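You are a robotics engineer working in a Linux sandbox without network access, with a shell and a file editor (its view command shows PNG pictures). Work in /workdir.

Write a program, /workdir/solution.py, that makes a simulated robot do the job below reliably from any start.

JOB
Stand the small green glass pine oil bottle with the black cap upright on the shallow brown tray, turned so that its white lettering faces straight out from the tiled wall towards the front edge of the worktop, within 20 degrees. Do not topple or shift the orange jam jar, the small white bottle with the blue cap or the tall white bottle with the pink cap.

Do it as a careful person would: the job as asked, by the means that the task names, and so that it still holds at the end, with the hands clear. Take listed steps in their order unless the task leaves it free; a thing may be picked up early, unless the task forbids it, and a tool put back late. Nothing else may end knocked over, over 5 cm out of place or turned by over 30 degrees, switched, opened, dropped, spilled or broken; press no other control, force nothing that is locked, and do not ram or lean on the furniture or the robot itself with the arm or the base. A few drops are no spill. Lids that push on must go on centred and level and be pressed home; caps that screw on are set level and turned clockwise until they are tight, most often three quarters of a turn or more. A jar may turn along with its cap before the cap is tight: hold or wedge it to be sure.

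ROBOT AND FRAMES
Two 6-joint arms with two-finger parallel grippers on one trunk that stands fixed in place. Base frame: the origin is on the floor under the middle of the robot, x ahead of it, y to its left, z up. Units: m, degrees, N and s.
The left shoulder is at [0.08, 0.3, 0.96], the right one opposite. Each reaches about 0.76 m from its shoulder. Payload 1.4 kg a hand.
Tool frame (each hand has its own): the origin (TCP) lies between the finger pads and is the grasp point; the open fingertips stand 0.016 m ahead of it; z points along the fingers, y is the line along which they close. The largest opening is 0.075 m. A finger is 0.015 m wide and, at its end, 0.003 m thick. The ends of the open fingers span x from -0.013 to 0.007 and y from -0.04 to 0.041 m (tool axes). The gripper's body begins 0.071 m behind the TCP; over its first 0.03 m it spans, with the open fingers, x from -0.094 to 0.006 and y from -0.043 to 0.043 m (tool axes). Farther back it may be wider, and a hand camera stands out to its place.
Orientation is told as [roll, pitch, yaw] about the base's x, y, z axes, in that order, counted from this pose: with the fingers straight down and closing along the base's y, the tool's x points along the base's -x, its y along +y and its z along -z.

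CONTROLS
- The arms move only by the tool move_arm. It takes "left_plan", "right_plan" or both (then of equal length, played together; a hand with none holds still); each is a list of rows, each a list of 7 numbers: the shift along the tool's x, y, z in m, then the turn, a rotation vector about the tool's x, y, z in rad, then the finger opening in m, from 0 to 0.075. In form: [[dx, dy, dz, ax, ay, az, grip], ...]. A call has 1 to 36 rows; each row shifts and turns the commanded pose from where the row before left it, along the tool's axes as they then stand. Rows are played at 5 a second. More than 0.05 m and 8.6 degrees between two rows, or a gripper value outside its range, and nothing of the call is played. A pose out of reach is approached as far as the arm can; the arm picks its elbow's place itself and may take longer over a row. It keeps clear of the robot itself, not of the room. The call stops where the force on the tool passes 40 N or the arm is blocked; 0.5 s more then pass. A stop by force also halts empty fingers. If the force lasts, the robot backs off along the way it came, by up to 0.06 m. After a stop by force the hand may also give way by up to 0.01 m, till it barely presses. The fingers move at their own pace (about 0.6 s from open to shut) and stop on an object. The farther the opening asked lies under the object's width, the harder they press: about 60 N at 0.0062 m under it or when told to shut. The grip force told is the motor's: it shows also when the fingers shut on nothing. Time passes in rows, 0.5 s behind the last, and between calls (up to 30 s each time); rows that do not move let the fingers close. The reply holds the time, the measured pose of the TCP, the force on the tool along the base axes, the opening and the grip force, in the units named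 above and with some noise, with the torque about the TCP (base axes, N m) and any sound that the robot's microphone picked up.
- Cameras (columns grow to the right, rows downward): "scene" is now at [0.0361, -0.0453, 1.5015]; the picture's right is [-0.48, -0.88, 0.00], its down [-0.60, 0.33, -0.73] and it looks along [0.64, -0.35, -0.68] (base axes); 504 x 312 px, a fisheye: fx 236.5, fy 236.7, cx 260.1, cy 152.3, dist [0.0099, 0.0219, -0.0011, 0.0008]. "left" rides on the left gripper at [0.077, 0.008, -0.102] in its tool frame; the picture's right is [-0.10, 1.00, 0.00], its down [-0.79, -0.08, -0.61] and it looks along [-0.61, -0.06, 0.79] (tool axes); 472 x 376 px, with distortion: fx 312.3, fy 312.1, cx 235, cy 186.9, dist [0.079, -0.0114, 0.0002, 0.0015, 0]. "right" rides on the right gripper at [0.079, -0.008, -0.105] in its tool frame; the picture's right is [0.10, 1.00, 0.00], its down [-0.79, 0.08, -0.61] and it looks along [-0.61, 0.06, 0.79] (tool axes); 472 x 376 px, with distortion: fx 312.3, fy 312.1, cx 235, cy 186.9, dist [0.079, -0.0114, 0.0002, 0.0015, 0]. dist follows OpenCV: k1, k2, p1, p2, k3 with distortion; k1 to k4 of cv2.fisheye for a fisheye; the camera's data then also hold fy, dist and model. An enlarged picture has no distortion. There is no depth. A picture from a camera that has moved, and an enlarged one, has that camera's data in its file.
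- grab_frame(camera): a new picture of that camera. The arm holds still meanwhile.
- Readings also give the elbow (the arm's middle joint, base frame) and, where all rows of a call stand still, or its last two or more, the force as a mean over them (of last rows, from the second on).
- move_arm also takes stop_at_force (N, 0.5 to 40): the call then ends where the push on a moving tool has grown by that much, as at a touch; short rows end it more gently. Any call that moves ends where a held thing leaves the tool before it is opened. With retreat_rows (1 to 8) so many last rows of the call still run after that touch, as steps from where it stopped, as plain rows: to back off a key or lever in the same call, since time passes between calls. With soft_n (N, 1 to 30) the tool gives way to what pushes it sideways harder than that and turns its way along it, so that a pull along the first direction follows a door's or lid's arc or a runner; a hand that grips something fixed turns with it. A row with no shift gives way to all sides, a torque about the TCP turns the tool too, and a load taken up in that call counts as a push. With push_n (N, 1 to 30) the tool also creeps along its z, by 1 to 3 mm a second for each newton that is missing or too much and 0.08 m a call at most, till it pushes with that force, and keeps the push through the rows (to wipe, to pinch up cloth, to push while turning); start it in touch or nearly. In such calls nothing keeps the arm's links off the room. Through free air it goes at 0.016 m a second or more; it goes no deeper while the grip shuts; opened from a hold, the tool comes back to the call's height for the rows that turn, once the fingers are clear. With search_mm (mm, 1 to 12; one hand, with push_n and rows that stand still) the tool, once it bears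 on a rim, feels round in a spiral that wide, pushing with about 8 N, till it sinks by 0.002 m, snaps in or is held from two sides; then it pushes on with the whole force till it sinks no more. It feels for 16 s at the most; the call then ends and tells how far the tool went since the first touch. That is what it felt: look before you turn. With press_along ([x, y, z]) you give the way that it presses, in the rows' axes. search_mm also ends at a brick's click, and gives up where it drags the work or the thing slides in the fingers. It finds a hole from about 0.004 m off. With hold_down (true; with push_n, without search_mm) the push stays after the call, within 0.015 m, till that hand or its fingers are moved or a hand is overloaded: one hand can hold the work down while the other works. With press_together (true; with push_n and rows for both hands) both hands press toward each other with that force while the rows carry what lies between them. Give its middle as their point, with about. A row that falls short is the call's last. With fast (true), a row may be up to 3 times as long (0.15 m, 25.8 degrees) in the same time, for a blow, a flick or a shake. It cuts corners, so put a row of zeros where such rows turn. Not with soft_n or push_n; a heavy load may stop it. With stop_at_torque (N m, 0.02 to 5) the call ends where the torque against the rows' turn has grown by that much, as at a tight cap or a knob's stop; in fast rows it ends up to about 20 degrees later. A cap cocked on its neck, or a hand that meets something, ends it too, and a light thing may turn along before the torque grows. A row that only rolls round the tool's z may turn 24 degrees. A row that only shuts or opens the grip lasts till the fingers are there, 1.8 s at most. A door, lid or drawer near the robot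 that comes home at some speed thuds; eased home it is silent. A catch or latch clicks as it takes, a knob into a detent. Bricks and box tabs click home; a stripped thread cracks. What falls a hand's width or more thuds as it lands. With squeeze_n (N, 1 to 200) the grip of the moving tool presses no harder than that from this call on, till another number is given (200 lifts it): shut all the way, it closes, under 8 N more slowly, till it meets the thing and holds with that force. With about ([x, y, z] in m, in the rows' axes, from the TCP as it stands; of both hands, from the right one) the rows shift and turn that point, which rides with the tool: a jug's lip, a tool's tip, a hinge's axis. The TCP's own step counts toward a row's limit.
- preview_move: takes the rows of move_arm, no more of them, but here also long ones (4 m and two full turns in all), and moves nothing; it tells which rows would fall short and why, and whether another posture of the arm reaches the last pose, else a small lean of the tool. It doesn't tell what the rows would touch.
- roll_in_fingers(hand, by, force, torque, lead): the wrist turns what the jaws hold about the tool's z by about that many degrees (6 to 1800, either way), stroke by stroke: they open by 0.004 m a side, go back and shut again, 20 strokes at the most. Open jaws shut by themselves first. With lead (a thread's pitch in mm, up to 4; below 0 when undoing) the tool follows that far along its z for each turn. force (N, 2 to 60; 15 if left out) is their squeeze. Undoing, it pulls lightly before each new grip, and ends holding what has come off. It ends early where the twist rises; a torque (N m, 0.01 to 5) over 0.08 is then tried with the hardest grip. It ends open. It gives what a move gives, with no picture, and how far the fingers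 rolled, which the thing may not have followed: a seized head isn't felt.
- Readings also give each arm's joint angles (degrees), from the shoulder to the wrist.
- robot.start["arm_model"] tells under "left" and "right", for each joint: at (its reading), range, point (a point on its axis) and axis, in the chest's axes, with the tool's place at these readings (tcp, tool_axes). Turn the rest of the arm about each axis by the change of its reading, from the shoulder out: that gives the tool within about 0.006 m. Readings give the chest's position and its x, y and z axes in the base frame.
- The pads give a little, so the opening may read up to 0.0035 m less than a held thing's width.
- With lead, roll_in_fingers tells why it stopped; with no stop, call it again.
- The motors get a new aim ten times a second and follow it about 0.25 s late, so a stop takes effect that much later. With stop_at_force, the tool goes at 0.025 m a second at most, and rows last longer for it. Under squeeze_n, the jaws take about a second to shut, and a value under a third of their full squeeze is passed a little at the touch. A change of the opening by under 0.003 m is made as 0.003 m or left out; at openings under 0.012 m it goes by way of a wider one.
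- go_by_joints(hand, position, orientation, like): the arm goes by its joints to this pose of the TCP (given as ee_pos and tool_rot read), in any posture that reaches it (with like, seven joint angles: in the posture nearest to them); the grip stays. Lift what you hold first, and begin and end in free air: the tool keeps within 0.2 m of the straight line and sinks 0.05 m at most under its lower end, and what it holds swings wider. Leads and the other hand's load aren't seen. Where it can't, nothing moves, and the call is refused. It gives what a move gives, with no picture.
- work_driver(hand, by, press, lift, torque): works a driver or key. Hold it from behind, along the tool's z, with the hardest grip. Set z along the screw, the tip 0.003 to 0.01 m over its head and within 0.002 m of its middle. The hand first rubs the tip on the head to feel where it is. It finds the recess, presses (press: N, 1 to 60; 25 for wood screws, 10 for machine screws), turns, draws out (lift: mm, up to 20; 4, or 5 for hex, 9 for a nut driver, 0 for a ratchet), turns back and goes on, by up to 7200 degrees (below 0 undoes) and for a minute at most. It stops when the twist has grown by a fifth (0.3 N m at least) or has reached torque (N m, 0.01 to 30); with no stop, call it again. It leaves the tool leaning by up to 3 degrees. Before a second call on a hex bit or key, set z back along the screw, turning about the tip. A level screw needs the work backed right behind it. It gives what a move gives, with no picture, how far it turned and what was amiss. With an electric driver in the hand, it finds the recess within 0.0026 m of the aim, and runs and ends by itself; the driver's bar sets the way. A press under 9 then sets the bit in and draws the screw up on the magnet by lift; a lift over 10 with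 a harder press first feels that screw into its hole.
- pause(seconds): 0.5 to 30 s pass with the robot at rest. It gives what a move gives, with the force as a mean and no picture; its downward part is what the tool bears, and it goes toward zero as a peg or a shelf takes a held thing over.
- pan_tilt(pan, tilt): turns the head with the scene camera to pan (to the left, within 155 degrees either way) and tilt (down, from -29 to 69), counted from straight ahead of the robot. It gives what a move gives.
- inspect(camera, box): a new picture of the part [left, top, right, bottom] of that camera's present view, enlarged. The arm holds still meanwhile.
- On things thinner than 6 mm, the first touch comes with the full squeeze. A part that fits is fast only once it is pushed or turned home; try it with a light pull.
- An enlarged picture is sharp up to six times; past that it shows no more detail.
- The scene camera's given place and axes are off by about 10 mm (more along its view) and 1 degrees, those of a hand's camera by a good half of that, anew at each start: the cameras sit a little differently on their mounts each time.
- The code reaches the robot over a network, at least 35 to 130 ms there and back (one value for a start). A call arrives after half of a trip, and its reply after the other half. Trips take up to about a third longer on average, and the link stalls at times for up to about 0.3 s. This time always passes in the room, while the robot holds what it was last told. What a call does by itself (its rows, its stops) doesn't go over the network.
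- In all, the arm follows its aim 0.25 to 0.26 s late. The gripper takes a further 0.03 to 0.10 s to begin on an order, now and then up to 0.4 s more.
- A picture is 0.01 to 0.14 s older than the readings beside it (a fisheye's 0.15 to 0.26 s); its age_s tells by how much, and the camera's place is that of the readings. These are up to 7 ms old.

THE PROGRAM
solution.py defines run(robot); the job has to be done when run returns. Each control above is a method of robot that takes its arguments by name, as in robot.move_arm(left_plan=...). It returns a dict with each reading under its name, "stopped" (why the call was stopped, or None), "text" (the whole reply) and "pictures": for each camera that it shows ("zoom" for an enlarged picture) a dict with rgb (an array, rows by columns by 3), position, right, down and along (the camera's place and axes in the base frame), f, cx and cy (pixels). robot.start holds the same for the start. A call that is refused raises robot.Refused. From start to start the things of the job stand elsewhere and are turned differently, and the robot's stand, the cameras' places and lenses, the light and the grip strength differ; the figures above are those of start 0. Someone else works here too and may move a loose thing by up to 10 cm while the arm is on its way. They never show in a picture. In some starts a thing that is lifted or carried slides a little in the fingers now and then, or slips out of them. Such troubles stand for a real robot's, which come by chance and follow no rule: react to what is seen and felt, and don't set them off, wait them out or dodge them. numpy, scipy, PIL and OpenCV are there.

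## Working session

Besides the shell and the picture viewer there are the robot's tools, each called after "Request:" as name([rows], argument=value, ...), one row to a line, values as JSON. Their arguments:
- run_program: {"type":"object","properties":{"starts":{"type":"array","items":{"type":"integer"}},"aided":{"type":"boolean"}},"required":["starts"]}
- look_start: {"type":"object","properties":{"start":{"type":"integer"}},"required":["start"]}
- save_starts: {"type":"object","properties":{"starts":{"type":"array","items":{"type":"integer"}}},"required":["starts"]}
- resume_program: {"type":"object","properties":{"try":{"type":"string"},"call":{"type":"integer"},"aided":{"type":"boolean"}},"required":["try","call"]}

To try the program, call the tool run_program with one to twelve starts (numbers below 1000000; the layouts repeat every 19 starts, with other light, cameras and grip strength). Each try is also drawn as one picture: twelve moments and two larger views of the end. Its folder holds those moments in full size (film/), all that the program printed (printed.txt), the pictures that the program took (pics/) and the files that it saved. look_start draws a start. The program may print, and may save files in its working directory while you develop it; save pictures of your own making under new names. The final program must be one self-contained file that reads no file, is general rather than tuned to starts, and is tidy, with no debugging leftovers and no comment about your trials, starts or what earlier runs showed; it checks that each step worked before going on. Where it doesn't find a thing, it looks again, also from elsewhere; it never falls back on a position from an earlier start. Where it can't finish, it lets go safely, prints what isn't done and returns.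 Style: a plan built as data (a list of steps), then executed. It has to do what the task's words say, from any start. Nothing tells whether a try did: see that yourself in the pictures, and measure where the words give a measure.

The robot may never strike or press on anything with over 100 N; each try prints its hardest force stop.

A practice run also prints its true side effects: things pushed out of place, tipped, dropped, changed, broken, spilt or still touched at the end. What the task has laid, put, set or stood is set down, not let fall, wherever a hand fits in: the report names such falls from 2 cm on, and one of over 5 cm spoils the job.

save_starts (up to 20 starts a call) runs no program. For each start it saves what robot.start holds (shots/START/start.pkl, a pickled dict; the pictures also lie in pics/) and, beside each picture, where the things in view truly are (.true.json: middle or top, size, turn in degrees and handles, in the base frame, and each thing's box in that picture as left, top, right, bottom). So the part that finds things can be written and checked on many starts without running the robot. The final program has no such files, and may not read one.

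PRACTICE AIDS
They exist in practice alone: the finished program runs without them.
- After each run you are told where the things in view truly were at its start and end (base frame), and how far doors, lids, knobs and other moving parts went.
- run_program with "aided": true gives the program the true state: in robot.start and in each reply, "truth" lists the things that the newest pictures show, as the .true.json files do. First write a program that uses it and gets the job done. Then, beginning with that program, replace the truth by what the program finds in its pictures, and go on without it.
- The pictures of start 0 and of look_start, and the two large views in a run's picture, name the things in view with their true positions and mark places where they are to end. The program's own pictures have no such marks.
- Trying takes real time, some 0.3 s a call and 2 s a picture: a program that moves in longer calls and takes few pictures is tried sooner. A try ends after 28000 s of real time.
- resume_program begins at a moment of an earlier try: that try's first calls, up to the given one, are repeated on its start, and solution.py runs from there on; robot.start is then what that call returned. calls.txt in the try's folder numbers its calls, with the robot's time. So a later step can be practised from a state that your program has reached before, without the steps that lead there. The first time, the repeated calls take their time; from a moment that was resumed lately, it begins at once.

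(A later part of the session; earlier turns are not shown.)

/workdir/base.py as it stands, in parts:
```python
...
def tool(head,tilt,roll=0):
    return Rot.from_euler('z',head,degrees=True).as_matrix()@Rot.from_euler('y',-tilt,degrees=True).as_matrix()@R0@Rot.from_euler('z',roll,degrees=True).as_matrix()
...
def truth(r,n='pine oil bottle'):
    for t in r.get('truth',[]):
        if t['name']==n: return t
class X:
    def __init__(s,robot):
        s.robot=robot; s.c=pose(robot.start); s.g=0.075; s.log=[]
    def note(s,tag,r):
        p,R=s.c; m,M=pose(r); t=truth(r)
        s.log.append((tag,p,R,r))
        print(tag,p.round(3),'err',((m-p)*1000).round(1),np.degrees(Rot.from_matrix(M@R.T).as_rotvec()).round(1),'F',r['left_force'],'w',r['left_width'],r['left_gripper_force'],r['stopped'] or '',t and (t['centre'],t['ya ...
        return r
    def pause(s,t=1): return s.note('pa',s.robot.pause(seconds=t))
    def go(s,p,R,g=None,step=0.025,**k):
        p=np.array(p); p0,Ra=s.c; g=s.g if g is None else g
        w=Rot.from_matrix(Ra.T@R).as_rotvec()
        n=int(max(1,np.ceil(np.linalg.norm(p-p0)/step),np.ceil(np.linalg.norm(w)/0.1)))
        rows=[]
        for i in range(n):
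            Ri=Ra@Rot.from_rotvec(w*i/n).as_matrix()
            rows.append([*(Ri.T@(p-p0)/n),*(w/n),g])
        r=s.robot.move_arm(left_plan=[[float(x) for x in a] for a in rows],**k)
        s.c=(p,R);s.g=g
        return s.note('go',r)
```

Request:
run_program(starts=[0,1], aided=true)

```text
start 0: the program ran to its end; ended at 86 s after 64 calls; force stops 0; side effects: pine oil is still touched; picture: runs/005_start0/film.png
truly, at the start (base frame, m): pine oil bottle middle [0.68, 0.15, 0.959], turned -40.0 degrees; finds tray middle [0.52, -0.04, 0.921], turned -90.0 degrees; ink remover bottle middle [0.54, -0.1, 0.968], turned -90.0 degrees; preserve jar middle [0.69, -0.08, 0.966], turned 12.0 degrees; silk wash bottle middle [0.551, -0.32, 1.005], turned 79.0 degrees; scouring sponge middle [0.628, 0.249, 0.987]; sponge middle [0.625, 0.24, 0.928]; dish cloth middle [0.641, 0.249, 0.953], its own corners [[0.64, 0.297, 0.946], [0.634, 0.291, 0.947], [0.569, 0.276, 0.941], [0.585, 0.281, 0.95]], 38% lying open; room light switch middle [0.245, -0.79, 1.174], turned to 10.0 degrees (shut -10.0, open 10.0); lid middle [0.68, 0.15, 0.997], turned -40.0 degrees; second filling valve middle [0.408, -0.672, 1.368], turned to -0.0 degrees (shut 0.0, open 90.0)
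truly, at the end (base frame, m): pine oil bottle middle [0.523, 0.005, 0.963], turned -89.0 degrees; finds tray middle [0.52, -0.04, 0.921], turned -90.0 degrees; ink remover bottle middle [0.54, -0.1, 0.968], turned -90.0 degrees; preserve jar middle [0.69, -0.08, 0.966], turned 12.0 degrees; silk wash bottle middle [0.551, -0.32, 1.005], turned 79.0 degrees; sponge middle [0.625, 0.24, 0.928]; scouring sponge middle [0.628, 0.249, 0.987]; dish cloth middle [0.641, 0.249, 0.953], its own corners [[0.64, 0.297, 0.946], [0.634, 0.291, 0.947], [0.569, 0.276, 0.941], [0.585, 0.281, 0.95]], 38% lying open; bin bag roll middle [0.795, 0.085, 0.943], turned -93.0 degrees; cold tap middle [0.805, 0.32, 0.957], turned to 0.0 degrees (shut 0.0, open 90.0)
truly, parts that move: room light switch turns from -10 (shut) to 10 (open) degrees: 10 at the start, 10 to 10 on the way, 10 at the end; second filling valve turns from 0 (shut) to 90 (open) degrees: -0 at the start, -0 to -0 on the way, -0 at the end; tap spout turns from -37 (shut) to 20 (open) degrees: -37 at the start, -37 to -37 on the way, -37 at the end; cold tap turns from 0 (shut) to 90 (open) degrees: 0 at the start, 0 to 0 on the way, 0 at the end; hot tap turns from 0 (shut) to 90 (open) degrees: -0 at the start, -0 to -0 on the way, -0 at the end
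.084, 0.975], -68.0, 4, [2.0, 3.0, -23.0]) 65.6
go [0.56  0.06  1.043] err [ -6.3   6.4 -42.4] [0.9 2.4 0.7] F [6.8, -2.9, 1.5] w 0.0357 59.6  ([0.555, 0.07, 0.977], -74.0, 4, [1.0, 4.0, -24.0]) 66.6
pa [0.56  0.06  1.043] err [ -6.4   6.3 -42.5] [0.9 2.4 0.7] F [5.0, -1.4, 0.2] w 0.0357 59.8  ([0.555, 0.07, 0.977], -74.0, 4, [1.0, 4.0, -23.0]) 68.1
go [0.54  0.045 1.043] err [ -7.4   7.9 -40.7] [1.1 2.4 0.6] F [6.8, -3.3, 0.5] w 0.0357 59.0  ([0.534, 0.057, 0.979], -80.0, 4, [1.0, 4.0, -23.0]) 69.1
pa [0.54  0.045 1.043] err [ -7.5   7.8 -40.9] [1.1 2.4 0.7] F [4.5, -2.1, 0.2] w 0.0357 59.3  ([0.534, 0.057, 0.979], -80.0, 4, [2.0, 4.0, -23.0]) 70.6
go [0.52  0.03  1.043] err [ -5.9   7.  -40.2] [1.3 2.2 0.8] F [7.8, -3.7, 0.6] w 0.0357 59.7  ([0.516, 0.041, 0.979], -86.0, 5, [2.0, 4.0, -24.0]) 71.6
pa [0.52  0.03  1.043] err [ -5.9   7.  -40.4] [1.4 2.3 0.8] F [4.9, -1.5, 0.3] w 0.0357 59.9  ([0.516, 0.041, 0.979], -86.0, 5, [2.0, 4.0, -24.0]) 73.2
go [0.52  0.    1.033] err [-11.2   8.5 -34.6] [1.1 1.5 0. ] F [-7.6, 4.7, -4.4] w 0.0357 59.6  ([0.511, 0.013, 0.975], -89.0, 4, [2.0, 4.0, -23.0]) 74.5
pa [0.52  0.    1.033] err [-11.1   8.4 -34.4] [1.  1.4 0. ] F [-4.3, 3.5, -1.9] w 0.0357 59.6  ([0.511, 0.013, 0.976], -89.0, 4, [2.0, 5.0, -23.0]) 76.1
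go [0.52  0.    1.023] err [ -7.8   6.7 -25.7] [0.5 0.5 0.2] F [0.3, -0.1, 1.0] w 0.0357 59.1  ([0.515, 0.011, 0.974], -89.0, 3, [3.0, 4.0, -23.0]) 77.0
pa [0.52  0.    1.023] err [ -7.5   6.4 -27.4] [0.6 0.7 0.1] F [-1.1, 0.9, 0.5] w 0.0357 58.8  ([0.515, 0.011, 0.972], -89.0, 3, [3.0, 5.0, -24.0]) 78.6
go [0.52  0.    1.013] err [ -7.9   6.8 -26.7] [0.5 0.5 0.2] F [0.1, 1.0, 0.9] w 0.0357 59.7  ([0.515, 0.011, 0.964], -89.0, 3, [3.0, 4.0, -22.0]) 79.5
pa [0.52  0.    1.013] err [ -8.1   6.9 -27. ] [0.6 0.6 0.2] F [0.3, 0.5, 0.9] w 0.0357 59.7  ([0.514, 0.011, 0.963], -89.0, 3, [2.0, 4.0, -23.0]) 81.1
go [0.52  0.    1.003] err [ -4.    5.5 -17.9] [-0.3 -0.7  0.1] F [-4.2, 1.7, 1.7] w 0.0357 59.7  ([0.519, 0.008, 0.963], -89.0, 1, [3.0, 3.0, -22.0]) 82.1
pa [0.52  0.    1.003] err [ -4.3   4.6 -17.6] [-0.2 -0.7  0.1] F [-1.1, 0.8, 2.4] w 0.0354 59.6  ([0.519, 0.008, 0.963], -89.0, 1, [3.0, 3.0, -22.0]) 83.6
go [0.52  0.    0.993] err [-1.   2.1 -8. ] [-1.1 -2.2  0.1] F [-0.4, 1.0, 3.7] w 0.0354 59.3  ([0.523, 0.006, 0.963], -89.0, 1, [4.0, 4.0, -22.0]) 84.4
pa [0.52  0.    0.993] err [-1.   1.9 -7.9] [-1.2 -2.3  0.1] F [-0.4, 0.0, 3.0] w 0.0354 59.5  ([0.523, 0.005, 0.963], -89.0, 1, [4.0, 3.0, -22.0]) 85.9

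start 1: the program ran to its end; ended at 86 s after 64 calls; force stops 0; side effects: pine oil is still touched; picture: runs/005_start1/film.png
truly, at the start (base frame, m): pine oil bottle middle [0.68, 0.15, 0.959], turned -40.0 degrees; finds tray middle [0.52, -0.04, 0.921], turned -90.0 degrees; ink remover bottle middle [0.54, -0.1, 0.968], turned -90.0 degrees; preserve jar middle [0.672, -0.003, 0.966], turned -45.0 degrees; silk wash bottle middle [0.577, -0.256, 1.005], turned 31.0 degrees; scouring sponge middle [0.628, 0.249, 0.987]; sponge middle [0.625, 0.24, 0.928]; dish cloth middle [0.641, 0.249, 0.953], its own corners [[0.64, 0.297, 0.946], [0.634, 0.291, 0.947], [0.569, 0.276, 0.941], [0.585, 0.281, 0.95]], 38% lying open; lid middle [0.68, 0.15, 0.997], turned -40.0 degrees
truly, at the end (base frame, m): pine oil bottle middle [0.524, -0.001, 0.963], turned -84.0 degrees; finds tray middle [0.52, -0.04, 0.921], turned -90.0 degrees; ink remover bottle middle [0.54, -0.1, 0.968], turned -90.0 degrees; preserve jar middle [0.672, -0.003, 0.966], turned -45.0 degrees; silk wash bottle middle [0.577, -0.256, 1.005], turned 31.0 degrees; sponge middle [0.625, 0.24, 0.928]; scouring sponge middle [0.628, 0.249, 0.987]; dish cloth middle [0.641, 0.249, 0.953], its own corners [[0.64, 0.297, 0.946], [0.634, 0.291, 0.947], [0.569, 0.276, 0.941], [0.585, 0.281, 0.95]], 38% lying open; bin bag roll middle [0.795, 0.085, 0.943], turned -93.0 degrees; cold tap middle [0.805, 0.32, 0.957], turned to 0.0 degrees (shut 0.0, open 90.0)
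truly, parts that move: tap spout turns from -37 (shut) to 20 (open) degrees: -37 at the start, -37 to -37 on the way, -37 at the end; cold tap turns from 0 (shut) to 90 (open) degrees: 0 at the start, 0 to 0 on the way, 0 at the end; hot tap turns from 0 (shut) to 90 (open) degrees: -0 at the start, -0 to -0 on the way, -0 at the end
65.6
go [0.56  0.06  1.043] err [ -6.1   5.3 -42. ] [1.1 2.2 0.4] F [2.5, -1.1, -0.7] w 0.0349 59.0  ([0.556, 0.065, 0.978], -69.0, 4, [2.0, -0.0, -23.0]) 66.6
pa [0.56  0.06  1.043] err [ -6.1   5.3 -41.9] [1.1 2.2 0.4] F [4.5, -1.5, -0.3] w 0.0349 59.5  ([0.556, 0.065, 0.978], -70.0, 4, [2.0, -0.0, -23.0]) 68.1
go [0.54  0.045 1.043] err [ -6.4   4.5 -39.2] [1.1 1.8 0.5] F [5.2, -1.8, -0.1] w 0.0349 58.6  ([0.536, 0.049, 0.98], -75.0, 4, [2.0, -1.0, -24.0]) 69.1
pa [0.54  0.045 1.043] err [ -6.4   4.4 -39.4] [1.  1.8 0.5] F [4.1, -1.7, -0.2] w 0.0349 59.0  ([0.536, 0.049, 0.98], -75.0, 4, [2.0, -0.0, -24.0]) 70.6
go [0.52  0.03  1.043] err [ -7.    5.1 -41.6] [1.2 2.  0.5] F [-2.3, 1.9, -3.8] w 0.0349 59.0  ([0.516, 0.035, 0.978], -81.0, 4, [3.0, -0.0, -23.0]) 71.7
pa [0.52  0.03  1.043] err [ -6.9   5.1 -41.3] [1.2 2.  0.5] F [2.8, -1.1, -2.8] w 0.0349 59.0  ([0.516, 0.035, 0.978], -81.0, 4, [3.0, -0.0, -24.0]) 73.3
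go [0.52  0.    1.033] err [-11.4   9.8 -35.5] [ 1.2  1.6 -0.1] F [-6.8, 3.6, -2.6] w 0.0349 59.4  ([0.511, 0.009, 0.974], -84.0, 4, [2.0, -1.0, -24.0]) 74.6
pa [0.52  0.    1.033] err [-11.4   9.7 -35.3] [ 1.1  1.5 -0.1] F [-5.1, 3.3, -2.6] w 0.0349 59.6  ([0.511, 0.009, 0.975], -84.0, 4, [2.0, -1.0, -23.0]) 76.2
go [0.52  0.    1.023] err [ -7.5   5.7 -24.7] [ 0.5  0.4 -0.1] F [-0.4, 0.6, 1.2] w 0.0349 58.7  ([0.516, 0.005, 0.975], -84.0, 3, [4.0, -1.0, -23.0]) 77.1
pa [0.52  0.    1.023] err [ -7.6   5.7 -24.8] [ 0.5  0.4 -0.1] F [0.6, 0.2, 0.4] w 0.0349 58.8  ([0.516, 0.005, 0.975], -84.0, 3, [4.0, -1.0, -23.0]) 78.7
go [0.52  0.    1.013] err [ -7.5   5.5 -25.7] [ 0.6  0.6 -0.2] F [1.1, -0.3, 1.7] w 0.0349 59.2  ([0.516, 0.005, 0.964], -84.0, 3, [4.0, -0.0, -23.0]) 79.7
pa [0.52  0.    1.013] err [ -7.5   5.6 -25.9] [ 0.6  0.6 -0.2] F [0.6, -0.3, 0.4] w 0.0349 59.2  ([0.516, 0.005, 0.964], -84.0, 3, [4.0, -1.0, -23.0]) 81.2
go [0.52  0.    1.003] err [ -4.3   2.9 -17.5] [-0.2 -0.6 -0.2] F [-2.8, 2.9, 1.1] w 0.0349 59.0  ([0.519, 0.002, 0.963], -84.0, 2, [3.0, -1.0, -23.0]) 82.2
pa [0.52  0.    1.003] err [ -4.3   2.9 -17.4] [-0.2 -0.6 -0.2] F [0.0, 1.0, 1.9] w 0.0349 59.2  ([0.519, 0.002, 0.963], -84.0, 2, [3.0, -1.0, -23.0]) 83.7
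go [0.52  0.    0.993] err [-0.2  0.5 -8.1] [-1.2 -2.4 -0.2] F [-0.3, -0.1, 3.7] w 0.0349 58.6  ([0.524, -0.001, 0.963], -84.0, 2, [4.0, -2.0, -22.0]) 84.5
pa [0.52  0.    0.993] err [-0.2  0.5 -8. ] [-1.2 -2.4 -0.2] F [0.6, -0.7, 2.4] w 0.0349 58.8  ([0.524, -0.001, 0.963], -84.0, 2, [4.0, -2.0, -22.0]) 86.1
```

```bash
cd /workdir; ls runs; cat runs/005_start0/printed.txt | sed 's/  */ /g'
```

```text
002_start1
003_start0
004_start0
005_start0
005_start1
go [0.4 0.22 1.1 ] err [-2.4 0.5 -3.1] [ 0.1 0.9 -0.2] F [-1.0, 1.7, -3.1] w 0.075 0.1 ([0.68, 0.15, 0.959], -40.0, 0, [282.0, -70.0, -138.0]) 3.6
go [0.5 0.15 1.08] err [-4.2 2.6 -1.2] [ 0.3 0.9 -0.2] F [-5.4, 2.9, -4.9] w 0.075 0.1 ([0.68, 0.15, 0.959], -40.0, 0, [184.0, -3.0, -120.0]) 5.2
go [0.611 0.138 1.013] err [-4.5 1.4 0.5] [-0. 0.1 0.3] F [-7.7, 3.1, -2.9] w 0.075 0.0 ([0.68, 0.15, 0.959], -40.0, 0, [73.0, 11.0, -55.0]) 7.0
go [0.641 0.143 0.983] err [-4.1 1.6 0.7] [0. 0.2 0.4] F [-6.0, 2.4, -1.0] w 0.075 0.0 ([0.68, 0.15, 0.959], -40.0, 0, [44.0, 5.0, -25.0]) 7.9
go [0.68 0.15 0.973] err [-1.4 0.5 5.8] [-0.3 -0.8 0.2] F [-14.6, 4.9, -3.3] w 0.075 0.1 ([0.68, 0.15, 0.959], -40.0, 0, [1.0, -1.0, -20.0]) 9.5
pa [0.68 0.15 0.973] err [-1.2 0.8 6.2] [-0.3 -0.8 0.3] F [-7.9, 2.3, -2.1] w 0.075 0.0 ([0.68, 0.15, 0.959], -40.0, 0, [1.0, -1.0, -20.0]) 11.0
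go [0.68 0.15 0.973] err [ 1.5 -0.1 6.4] [-0.2 -1.2 0.2] F [0.2, 0.3, 0.9] w 0.0357 60.1 ([0.682, 0.15, 0.959], -39.0, 0, [1.0, 0.0, -20.0]) 12.7
pa [0.68 0.15 0.973] err [ 1.5 -0.1 6.4] [-0.2 -1.2 0.2] F [-0.3, -0.7, 1.2] w 0.0357 60.7 ([0.682, 0.15, 0.959], -39.0, 0, [1.0, 0.0, -20.0]) 14.3
go [0.68 0.15 0.983] err [-4.2 1.3 -2.8] [0.5 0.7 0.1] F [-9.1, 3.5, -3.3] w 0.0357 60.0 ([0.676, 0.152, 0.959], -39.0, 2, [0.0, 1.0, -21.0]) 15.2
pa [0.68 0.15 0.983] err [-4.1 1.2 -2.8] [0.5 0.7 0.1] F [-8.7, 4.4, -3.7] w 0.0357 59.7 ([0.676, 0.152, 0.959], -39.0, 2, [0.0, 1.0, -21.0]) 16.8
go [0.68 0.15 0.993] err [-2.9 0.8 -5.7] [0.5 0.9 0.1] F [-13.1, 5.1, -4.9] w 0.0357 60.1 ([0.677, 0.152, 0.966], -39.0, 2, [-0.0, 1.0, -21.0]) 17.8
pa [0.68 0.15 0.993] err [-2.8 0.8 -5.4] [0.5 0.8 0.2] F [-8.9, 3.2, -3.2] w 0.0357 60.3 ([0.677, 0.152, 0.966], -39.0, 2, [-0.0, 1.0, -22.0]) 19.3
go [0.68 0.15 1.003] err [-3.1 0.6 -6.2] [0.5 0.8 0.2] F [-5.4, 2.2, -3.0] w 0.0357 60.1 ([0.677, 0.152, 0.975], -39.0, 2, [0.0, 1.0, -22.0]) 20.1
pa [0.68 0.15 1.003] err [-3.3 0.8 -5.8] [0.5 0.9 0.1] F [-8.4, 3.8, -3.6] w 0.0357 59.9 ([0.676, 0.152, 0.976], -39.0, 2, [-1.0, 1.0, -21.0]) 21.6
go [0.68 0.15 1.013] err [-4. 0.6 -7.5] [0.6 1.2 0.1] F [-13.2, 4.8, -5.0] w 0.0357 60.2 ([0.674, 0.153, 0.983], -39.0, 2, [-2.0, 2.0, -23.0]) 22.6
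pa [0.68 0.15 1.013] err [-3.1 1.2 -4.5] [0.5 0.8 0.1] F [-6.8, 1.2, -3.1] w 0.0357 60.3 ([0.675, 0.153, 0.986], -39.0, 2, [-2.0, 2.0, -22.0]) 24.1
go [0.68 0.15 1.023] err [-5.7 2. -7.5] [0.6 1.2 0.2] F [-5.6, 1.7, -2.3] w 0.0357 59.7 ([0.669, 0.155, 0.991], -39.0, 2, [-5.0, 3.0, -25.0]) 25.1
pa [0.68 0.15 1.023] err [-5.7 2. -7.5] [0.6 1.1 0.2] F [-4.2, 1.4, -2.0] w 0.0357 59.9 ([0.669, 0.155, 0.991], -39.0, 2, [-5.0, 3.0, -25.0]) 26.6
go [0.68 0.15 1.033] err [ -5.7 2. -17.4] [0.6 1.1 0.2] F [-4.1, 0.4, -1.7] w 0.0357 59.9 ([0.669, 0.155, 0.991], -39.0, 2, [-5.0, 3.0, -25.0]) 27.4
pa [0.68 0.15 1.033] err [ -5.6 2. -17.4] [0.6 1.1 0.2] F [-4.3, 1.8, -1.2] w 0.0357 59.7 ([0.669, 0.155, 0.991], -39.0, 2, [-5.0, 3.0, -25.0]) 29.0
go [0.68 0.15 1.043] err [ -6.5 3.3 -27.7] [0.7 1.5 0.2] F [-2.6, 1.2, -0.1] w 0.0357 60.0 ([0.668, 0.155, 0.994], -39.0, 2, [-5.0, 2.0, -21.0]) 29.8
pa [0.68 0.15 1.043] err [ -5.9 2.2 -24.4] [0.5 1. 0.2] F [1.1, -0.8, -0.1] w 0.0357 60.3 ([0.668, 0.155, 0.994], -39.0, 2, [-6.0, 3.0, -25.0]) 31.3
go [0.68 0.15 1.053] err [ -7.1 2.6 -37.9] [0.7 1.6 0.2] F [1.4, -0.4, -2.2] w 0.0357 60.2 ([0.667, 0.155, 0.99], -39.0, 3, [-6.0, 2.0, -25.0]) 32.3
pa [0.68 0.15 1.053] err [ -7.1 2.6 -37.9] [0.7 1.6 0.2] F [0.2, -0.6, -1.2] w 0.0357 60.1 ([0.667, 0.155, 0.99], -39.0, 3, [-6.0, 2.0, -25.0]) 33.9
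pa [0.68 0.15 1.053] err [ -7.2 2.6 -37.8] [0.7 1.6 0.2] F [1.4, 0.1, -2.2] w 0.0357 59.6 ([0.667, 0.156, 0.99], -39.0, 3, [-6.0, 3.0, -25.0]) 39.5
go [0.68 0.15 1.043] err [ -8.2 3. -50.1] [1.3 3.3 0.1] F [13.0, -6.0, 1.8] w 0.0357 59.8 ([0.672, 0.154, 0.98], -39.0, 3, [0.0, 1.0, -13.0]) 40.4
pa [0.68 0.15 1.043] err [ -7.9 3. -47.6] [1.2 2.8 0.2] F [9.2, -3.3, 1.0] w 0.0357 59.4 ([0.67, 0.154, 0.973], -39.0, 4, [-2.0, 1.0, -22.0]) 42.0
go [0.68 0.15 1.033] err [ -7.9 2.7 -44.7] [1.1 2.6 0.1] F [8.8, -4.7, 0.4] w 0.0357 60.0 ([0.671, 0.154, 0.966], -39.0, 4, [-1.0, 1.0, -22.0]) 43.0
pa [0.68 0.15 1.033] err [ -7.9 2.7 -44.7] [1.1 2.7 0.1] F [8.6, -3.7, 1.4] w 0.0357 59.9 ([0.671, 0.154, 0.966], -39.0, 4, [-1.0, 1.0, -22.0]) 44.5
go [0.68 0.15 1.023] err [ -8.2 3. -41.4] [0.9 2.1 0.1] F [9.2, -3.6, 1.3] w 0.0357 59.6 ([0.672, 0.154, 0.959], -39.0, 3, [0.0, 1.0, -23.0]) 45.5
pa [0.68 0.15 1.023] err [ -8.3 3.1 -41.5] [0.9 2.1 0.1] F [8.0, -3.9, 2.1] w 0.0357 59.2 ([0.671, 0.154, 0.959], -39.0, 3, [-1.0, 1.0, -23.0]) 47.0
go [0.68 0.15 1.013] err [ -5.1 1.4 -32.7] [0.4 0.6 0.2] F [2.2, -1.2, 0.4] w 0.0357 60.4 ([0.675, 0.153, 0.959], -39.0, 2, [0.0, 2.0, -21.0]) 48.0
pa [0.68 0.15 1.013] err [ -5. 1.9 -32.4] [0.4 0.6 0.2] F [7.0, -2.2, 1.0] w 0.0357 59.8 ([0.675, 0.153, 0.959], -39.0, 2, [0.0, 1.0, -22.0]) 49.5
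go [0.68 0.15 1.003] err [ -1.7 1.4 -22.9] [-0.1 -0.9 0.2] F [7.0, -2.0, 3.1] w 0.0357 59.6 ([0.679, 0.152, 0.959], -39.0, 0, [1.0, 1.0, -21.0]) 50.5
pa [0.68 0.15 1.003] err [ -1.7 1.4 -22.9] [-0.1 -0.9 0.2] F [7.9, -2.5, 3.2] w 0.0357 59.5 ([0.679, 0.152, 0.959], -39.0, 0, [1.0, 1.0, -21.0]) 52.0
go [0.68 0.15 1.043] err [ -7. 4. -28.6] [0.3 0.5 0.2] F [-11.7, 4.1, -5.9] w 0.0357 60.1 ([0.67, 0.155, 0.985], -39.0, 3, [-3.0, 1.0, -29.0]) 53.0
go [0.66 0.135 1.043] err [ -5.8 5. -36.3] [0.3 1.6 0.7] F [13.4, -4.2, 2.4] w 0.0357 60.2 ([0.657, 0.142, 0.991], -44.0, 2, [3.0, 2.0, -16.0]) 54.0
pa [0.66 0.135 1.043] err [ -6.3 5. -39. ] [0.4 1.9 0.6] F [8.8, -2.9, 2.3] w 0.0357 59.9 ([0.654, 0.143, 0.982], -45.0, 3, [0.0, 3.0, -22.0]) 55.5
go [0.64 0.12 1.043] err [ -7.4 6.7 -43.9] [0.9 2.5 0.2] F [9.9, -3.1, 1.2] w 0.0357 59.8 ([0.634, 0.13, 0.976], -51.0, 4, [1.0, 3.0, -23.0]) 56.5
pa [0.64 0.12 1.043] err [ -7.4 6.7 -44.2] [0.9 2.5 0.2] F [7.2, -3.4, 1.3] w 0.0357 59.4 ([0.634, 0.13, 0.976], -51.0, 4, [1.0, 3.0, -23.0]) 58.0
go [0.62 0.105 1.043] err [ -8.1 6.1 -43.5] [0.8 2.2 0.3] F [10.9, -4.4, 0.2] w 0.0357 60.0 ([0.613, 0.114, 0.977], -57.0, 4, [1.0, 3.0, -23.0]) 59.0
pa [0.62 0.105 1.043] err [ -8.2 6.1 -43.9] [0.8 2.2 0.3] F [6.7, -2.2, 0.9] w 0.0357 59.8 ([0.613, 0.114, 0.977], -57.0, 4, [1.0, 3.0, -22.0]) 60.6
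go [0.6 0.09 1.043] err [ -8. 5.9 -44.6] [0.8 2.2 0.7] F [7.9, -3.5, 1.7] w 0.0357 59.6 ([0.593, 0.099, 0.975], -62.0, 4, [1.0, 3.0, -23.0]) 61.5
pa [0.6 0.09 1.043] err [ -8.1 5.8 -44.8] [0.9 2.3 0.7] F [4.9, -2.4, 1.7] w 0.0357 60.2 ([0.593, 0.099, 0.975], -62.0, 4, [1.0, 3.0, -23.0]) 63.1
go [0.58 0.075 1.043] err [ -7.9 5.7 -45.3] [1. 2.2 0.7] F [7.4, -3.3, 1.2] w 0.0357 59.8 ([0.574, 0.084, 0.974], -68.0, 4, [2.0, 3.0, -24.0]) 64.0
pa [0.58 0.075 1.043] err [ -8. 5.8 -45.3] [1. 2.2 0.7] F [5.9, -2.2, 0.4] w 0.0357 59.4 ([0.574, 0.084, 0.975], -68.0, 4, [2.0, 3.0, -23.0]) 65.6
go [0.56 0.06 1.043] err [ -6.3 6.4 -42.4] [0.9 2.4 0.7] F [6.8, -2.9, 1.5] w 0.0357 59.6 ([0.555, 0.07, 0.977], -74.0, 4, [1.0, 4.0, -24.0]) 66.6
pa [0.56 0.06 1.043] err [ -6.4 6.3 -42.5] [0.9 2.4 0.7] F [5.0, -1.4, 0.2] w 0.0357 59.8 ([0.555, 0.07, 0.977], -74.0, 4, [1.0, 4.0, -23.0]) 68.1
go [0.54 0.045 1.043] err [ -7.4 7.9 -40.7] [1.1 2.4 0.6] F [6.8, -3.3, 0.5] w 0.0357 59.0 ([0.534, 0.057, 0.979], -80.0, 4, [1.0, 4.0, -23.0]) 69.1
pa [0.54 0.045 1.043] err [ -7.5 7.8 -40.9] [1.1 2.4 0.7] F [4.5, -2.1, 0.2] w 0.0357 59.3 ([0.534, 0.057, 0.979], -80.0, 4, [2.0, 4.0, -23.0]) 70.6
go [0.52 0.03 1.043] err [ -5.9 7. -40.2] [1.3 2.2 0.8] F [7.8, -3.7, 0.6] w 0.0357 59.7 ([0.516, 0.041, 0.979], -86.0, 5, [2.0, 4.0, -24.0]) 71.6
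pa [0.52 0.03 1.043] err [ -5.9 7. -40.4] [1.4 2.3 0.8] F [4.9, -1.5, 0.3] w 0.0357 59.9 ([0.516, 0.041, 0.979], -86.0, 5, [2.0, 4.0, -24.0]) 73.2
go [0.52 0. 1.033] err [-11.2 8.5 -34.6] [1.1 1.5 0. ] F [-7.6, 4.7, -4.4] w 0.0357 59.6 ([0.511, 0.013, 0.975], -89.0, 4, [2.0, 4.0, -23.0]) 74.5
pa [0.52 0. 1.033] err [-11.1 8.4 -34.4] [1. 1.4 0. ] F [-4.3, 3.5, -1.9] w 0.0357 59.6 ([0.511, 0.013, 0.976], -89.0, 4, [2.0, 5.0, -23.0]) 76.1
go [0.52 0. 1.023] err [ -7.8 6.7 -25.7] [0.5 0.5 0.2] F [0.3, -0.1, 1.0] w 0.0357 59.1 ([0.515, 0.011, 0.974], -89.0, 3, [3.0, 4.0, -23.0]) 77.0
pa [0.52 0. 1.023] err [ -7.5 6.4 -27.4] [0.6 0.7 0.1] F [-1.1, 0.9, 0.5] w 0.0357 58.8 ([0.515, 0.011, 0.972], -89.0, 3, [3.0, 5.0, -24.0]) 78.6
go [0.52 0. 1.013] err [ -7.9 6.8 -26.7] [0.5 0.5 0.2] F [0.1, 1.0, 0.9] w 0.0357 59.7 ([0.515, 0.011, 0.964], -89.0, 3, [3.0, 4.0, -22.0]) 79.5
pa [0.52 0. 1.013] err [ -8.1 6.9 -27. ] [0.6 0.6 0.2] F [0.3, 0.5, 0.9] w 0.0357 59.7 ([0.514, 0.011, 0.963], -89.0, 3, [2.0, 4.0, -23.0]) 81.1
go [0.52 0. 1.003] err [ -4. 5.5 -17.9] [-0.3 -0.7 0.1] F [-4.2, 1.7, 1.7] w 0.0357 59.7 ([0.519, 0.008, 0.963], -89.0, 1, [3.0, 3.0, -22.0]) 82.1
pa [0.52 0. 1.003] err [ -4.3 4.6 -17.6] [-0.2 -0.7 0.1] F [-1.1, 0.8, 2.4] w 0.0354 59.6 ([0.519, 0.008, 0.963], -89.0, 1, [3.0, 3.0, -22.0]) 83.6
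go [0.52 0. 0.993] err [-1. 2.1 -8. ] [-1.1 -2.2 0.1] F [-0.4, 1.0, 3.7] w 0.0354 59.3 ([0.523, 0.006, 0.963], -89.0, 1, [4.0, 4.0, -22.0]) 84.4
pa [0.52 0. 0.993] err [-1. 1.9 -7.9] [-1.2 -2.3 0.1] F [-0.4, 0.0, 3.0] w 0.0354 59.5 ([0.523, 0.005, 0.963], -89.0, 1, [4.0, 3.0, -22.0]) 85.9
```

```bash
cd /workdir; python3 - <<'E'
s=open('base.py').read()
s=s.replace("        print(tag,p","        print(file=s.f,*(tag,p").replace(", r['clock'])\n        return r",", r['clock']),flush=True)\n        return r")
s=s.replace("s.log=[]","s.log=[]; s.f=open('log.txt','w')")
s=s.replace("""        rows=[]
        for i in range(n):
            Ri=Ra@Rot.from_rotvec(w*i/n).as_matrix()
            rows.append([*(Ri.T@(p-p0)/n),*(w/n),g])
""","""        n=min(34,int(n*1.5)+2); u=np.linspace(0,1,n+1); u=u*u*(3-2*u)
        rows=[]
        for i in range(n):
            Ri=Ra@Rot.from_rotvec(w*u[i]).as_matrix(); d=u[i+1]-u[i]
            rows.append([*(Ri.T@(p-p0)*d),*(w*d),g])
        rows+=[[0,0,0,0,0,0,g]]*2
""")
open('base.py','w').write(s)
E
cat base.py > solution.py; cat >> solution.py <<'E'
def run(robot):
    x=X(robot); go=x.go
    robot.pan_tilt(pan=10,tilt=45)
    robot.grab_frame(camera='scene')
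    go((0.40,0.22,1.10),tool(0,35))
    r=go((0.50,0.15,1.08),tool(5,57))
    R=tool(5,57); h=np.array([np.cos(np.radians(5)),np.sin(np.radians(5)),0]); B=np.array(truth(r)['centre'])+[0,0,0.008]
    r=go(B-0.10*h+[0,0,0.03],R); B=np.array(truth(r)['centre'])+[0,0,0.008]
    r=go(B-0.05*h+[0,0,0.01],R); B=np.array(truth(r)['centre'])+[0,0,0.008]
    go(B,R,step=0.01)
    go(B,R,0.0)
    go(B+[-0.01,0,0.04],R,step=0.01)
    r=go((0.59,0.08,1.007),tool(-20,57))
    T=np.array(truth(r,'finds tray')['centre'])+[0,0.035,0]
    r=go((T[0],T[1],1.007),tool(-45,57))
    go((T[0],T[1],0.97),tool(-45,57),step=0.01)
    go((T[0],T[1],0.97),tool(-45,57),0.06)
    go((T[0]-0.05,T[1]+0.05,1.01),tool(-45,57))
    go((0.40,0.15,1.08),tool(-20,45))
    pickle.dump(x.log,open('log.pkl','wb'))
E
cat > dist.py <<'E'
import sys,glob,pickle,numpy as np
for d in sorted(glob.glob(f'runs/{sys.argv[1]}_*')):
    try: L=pickle.load(open(d+'/log.pkl','rb'))
    except Exception as e: print(d,e); continue
    last={};ev=[];off=[]
    for i,(tag,p,R,r) in enumerate(L):
        for t in r['truth']:
            c=np.array(t['centre']);n=t['name']
            if n in('lid',): continue
            if n=='pine oil bottle' and 5<=i<=9:
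                off.append((int(round((c[2]-r['left_ee_pos'][2])*1000)),t['tilt'],r['left_width']))
            elif n=='pine oil bottle' and i>9: pass
            elif n in last and np.linalg.norm(c-last[n][0])>0.002: ev.append((i,n,last[n][0].tolist(),last[n][1],c.tolist(),t.get('yaw')))
            last[n]=(c,t.get('yaw'))
        if r['stopped']: ev.append((i,r['stopped']))
    print(d,off,last['pine oil bottle'],ev)
E
```

```text
(no output)
```

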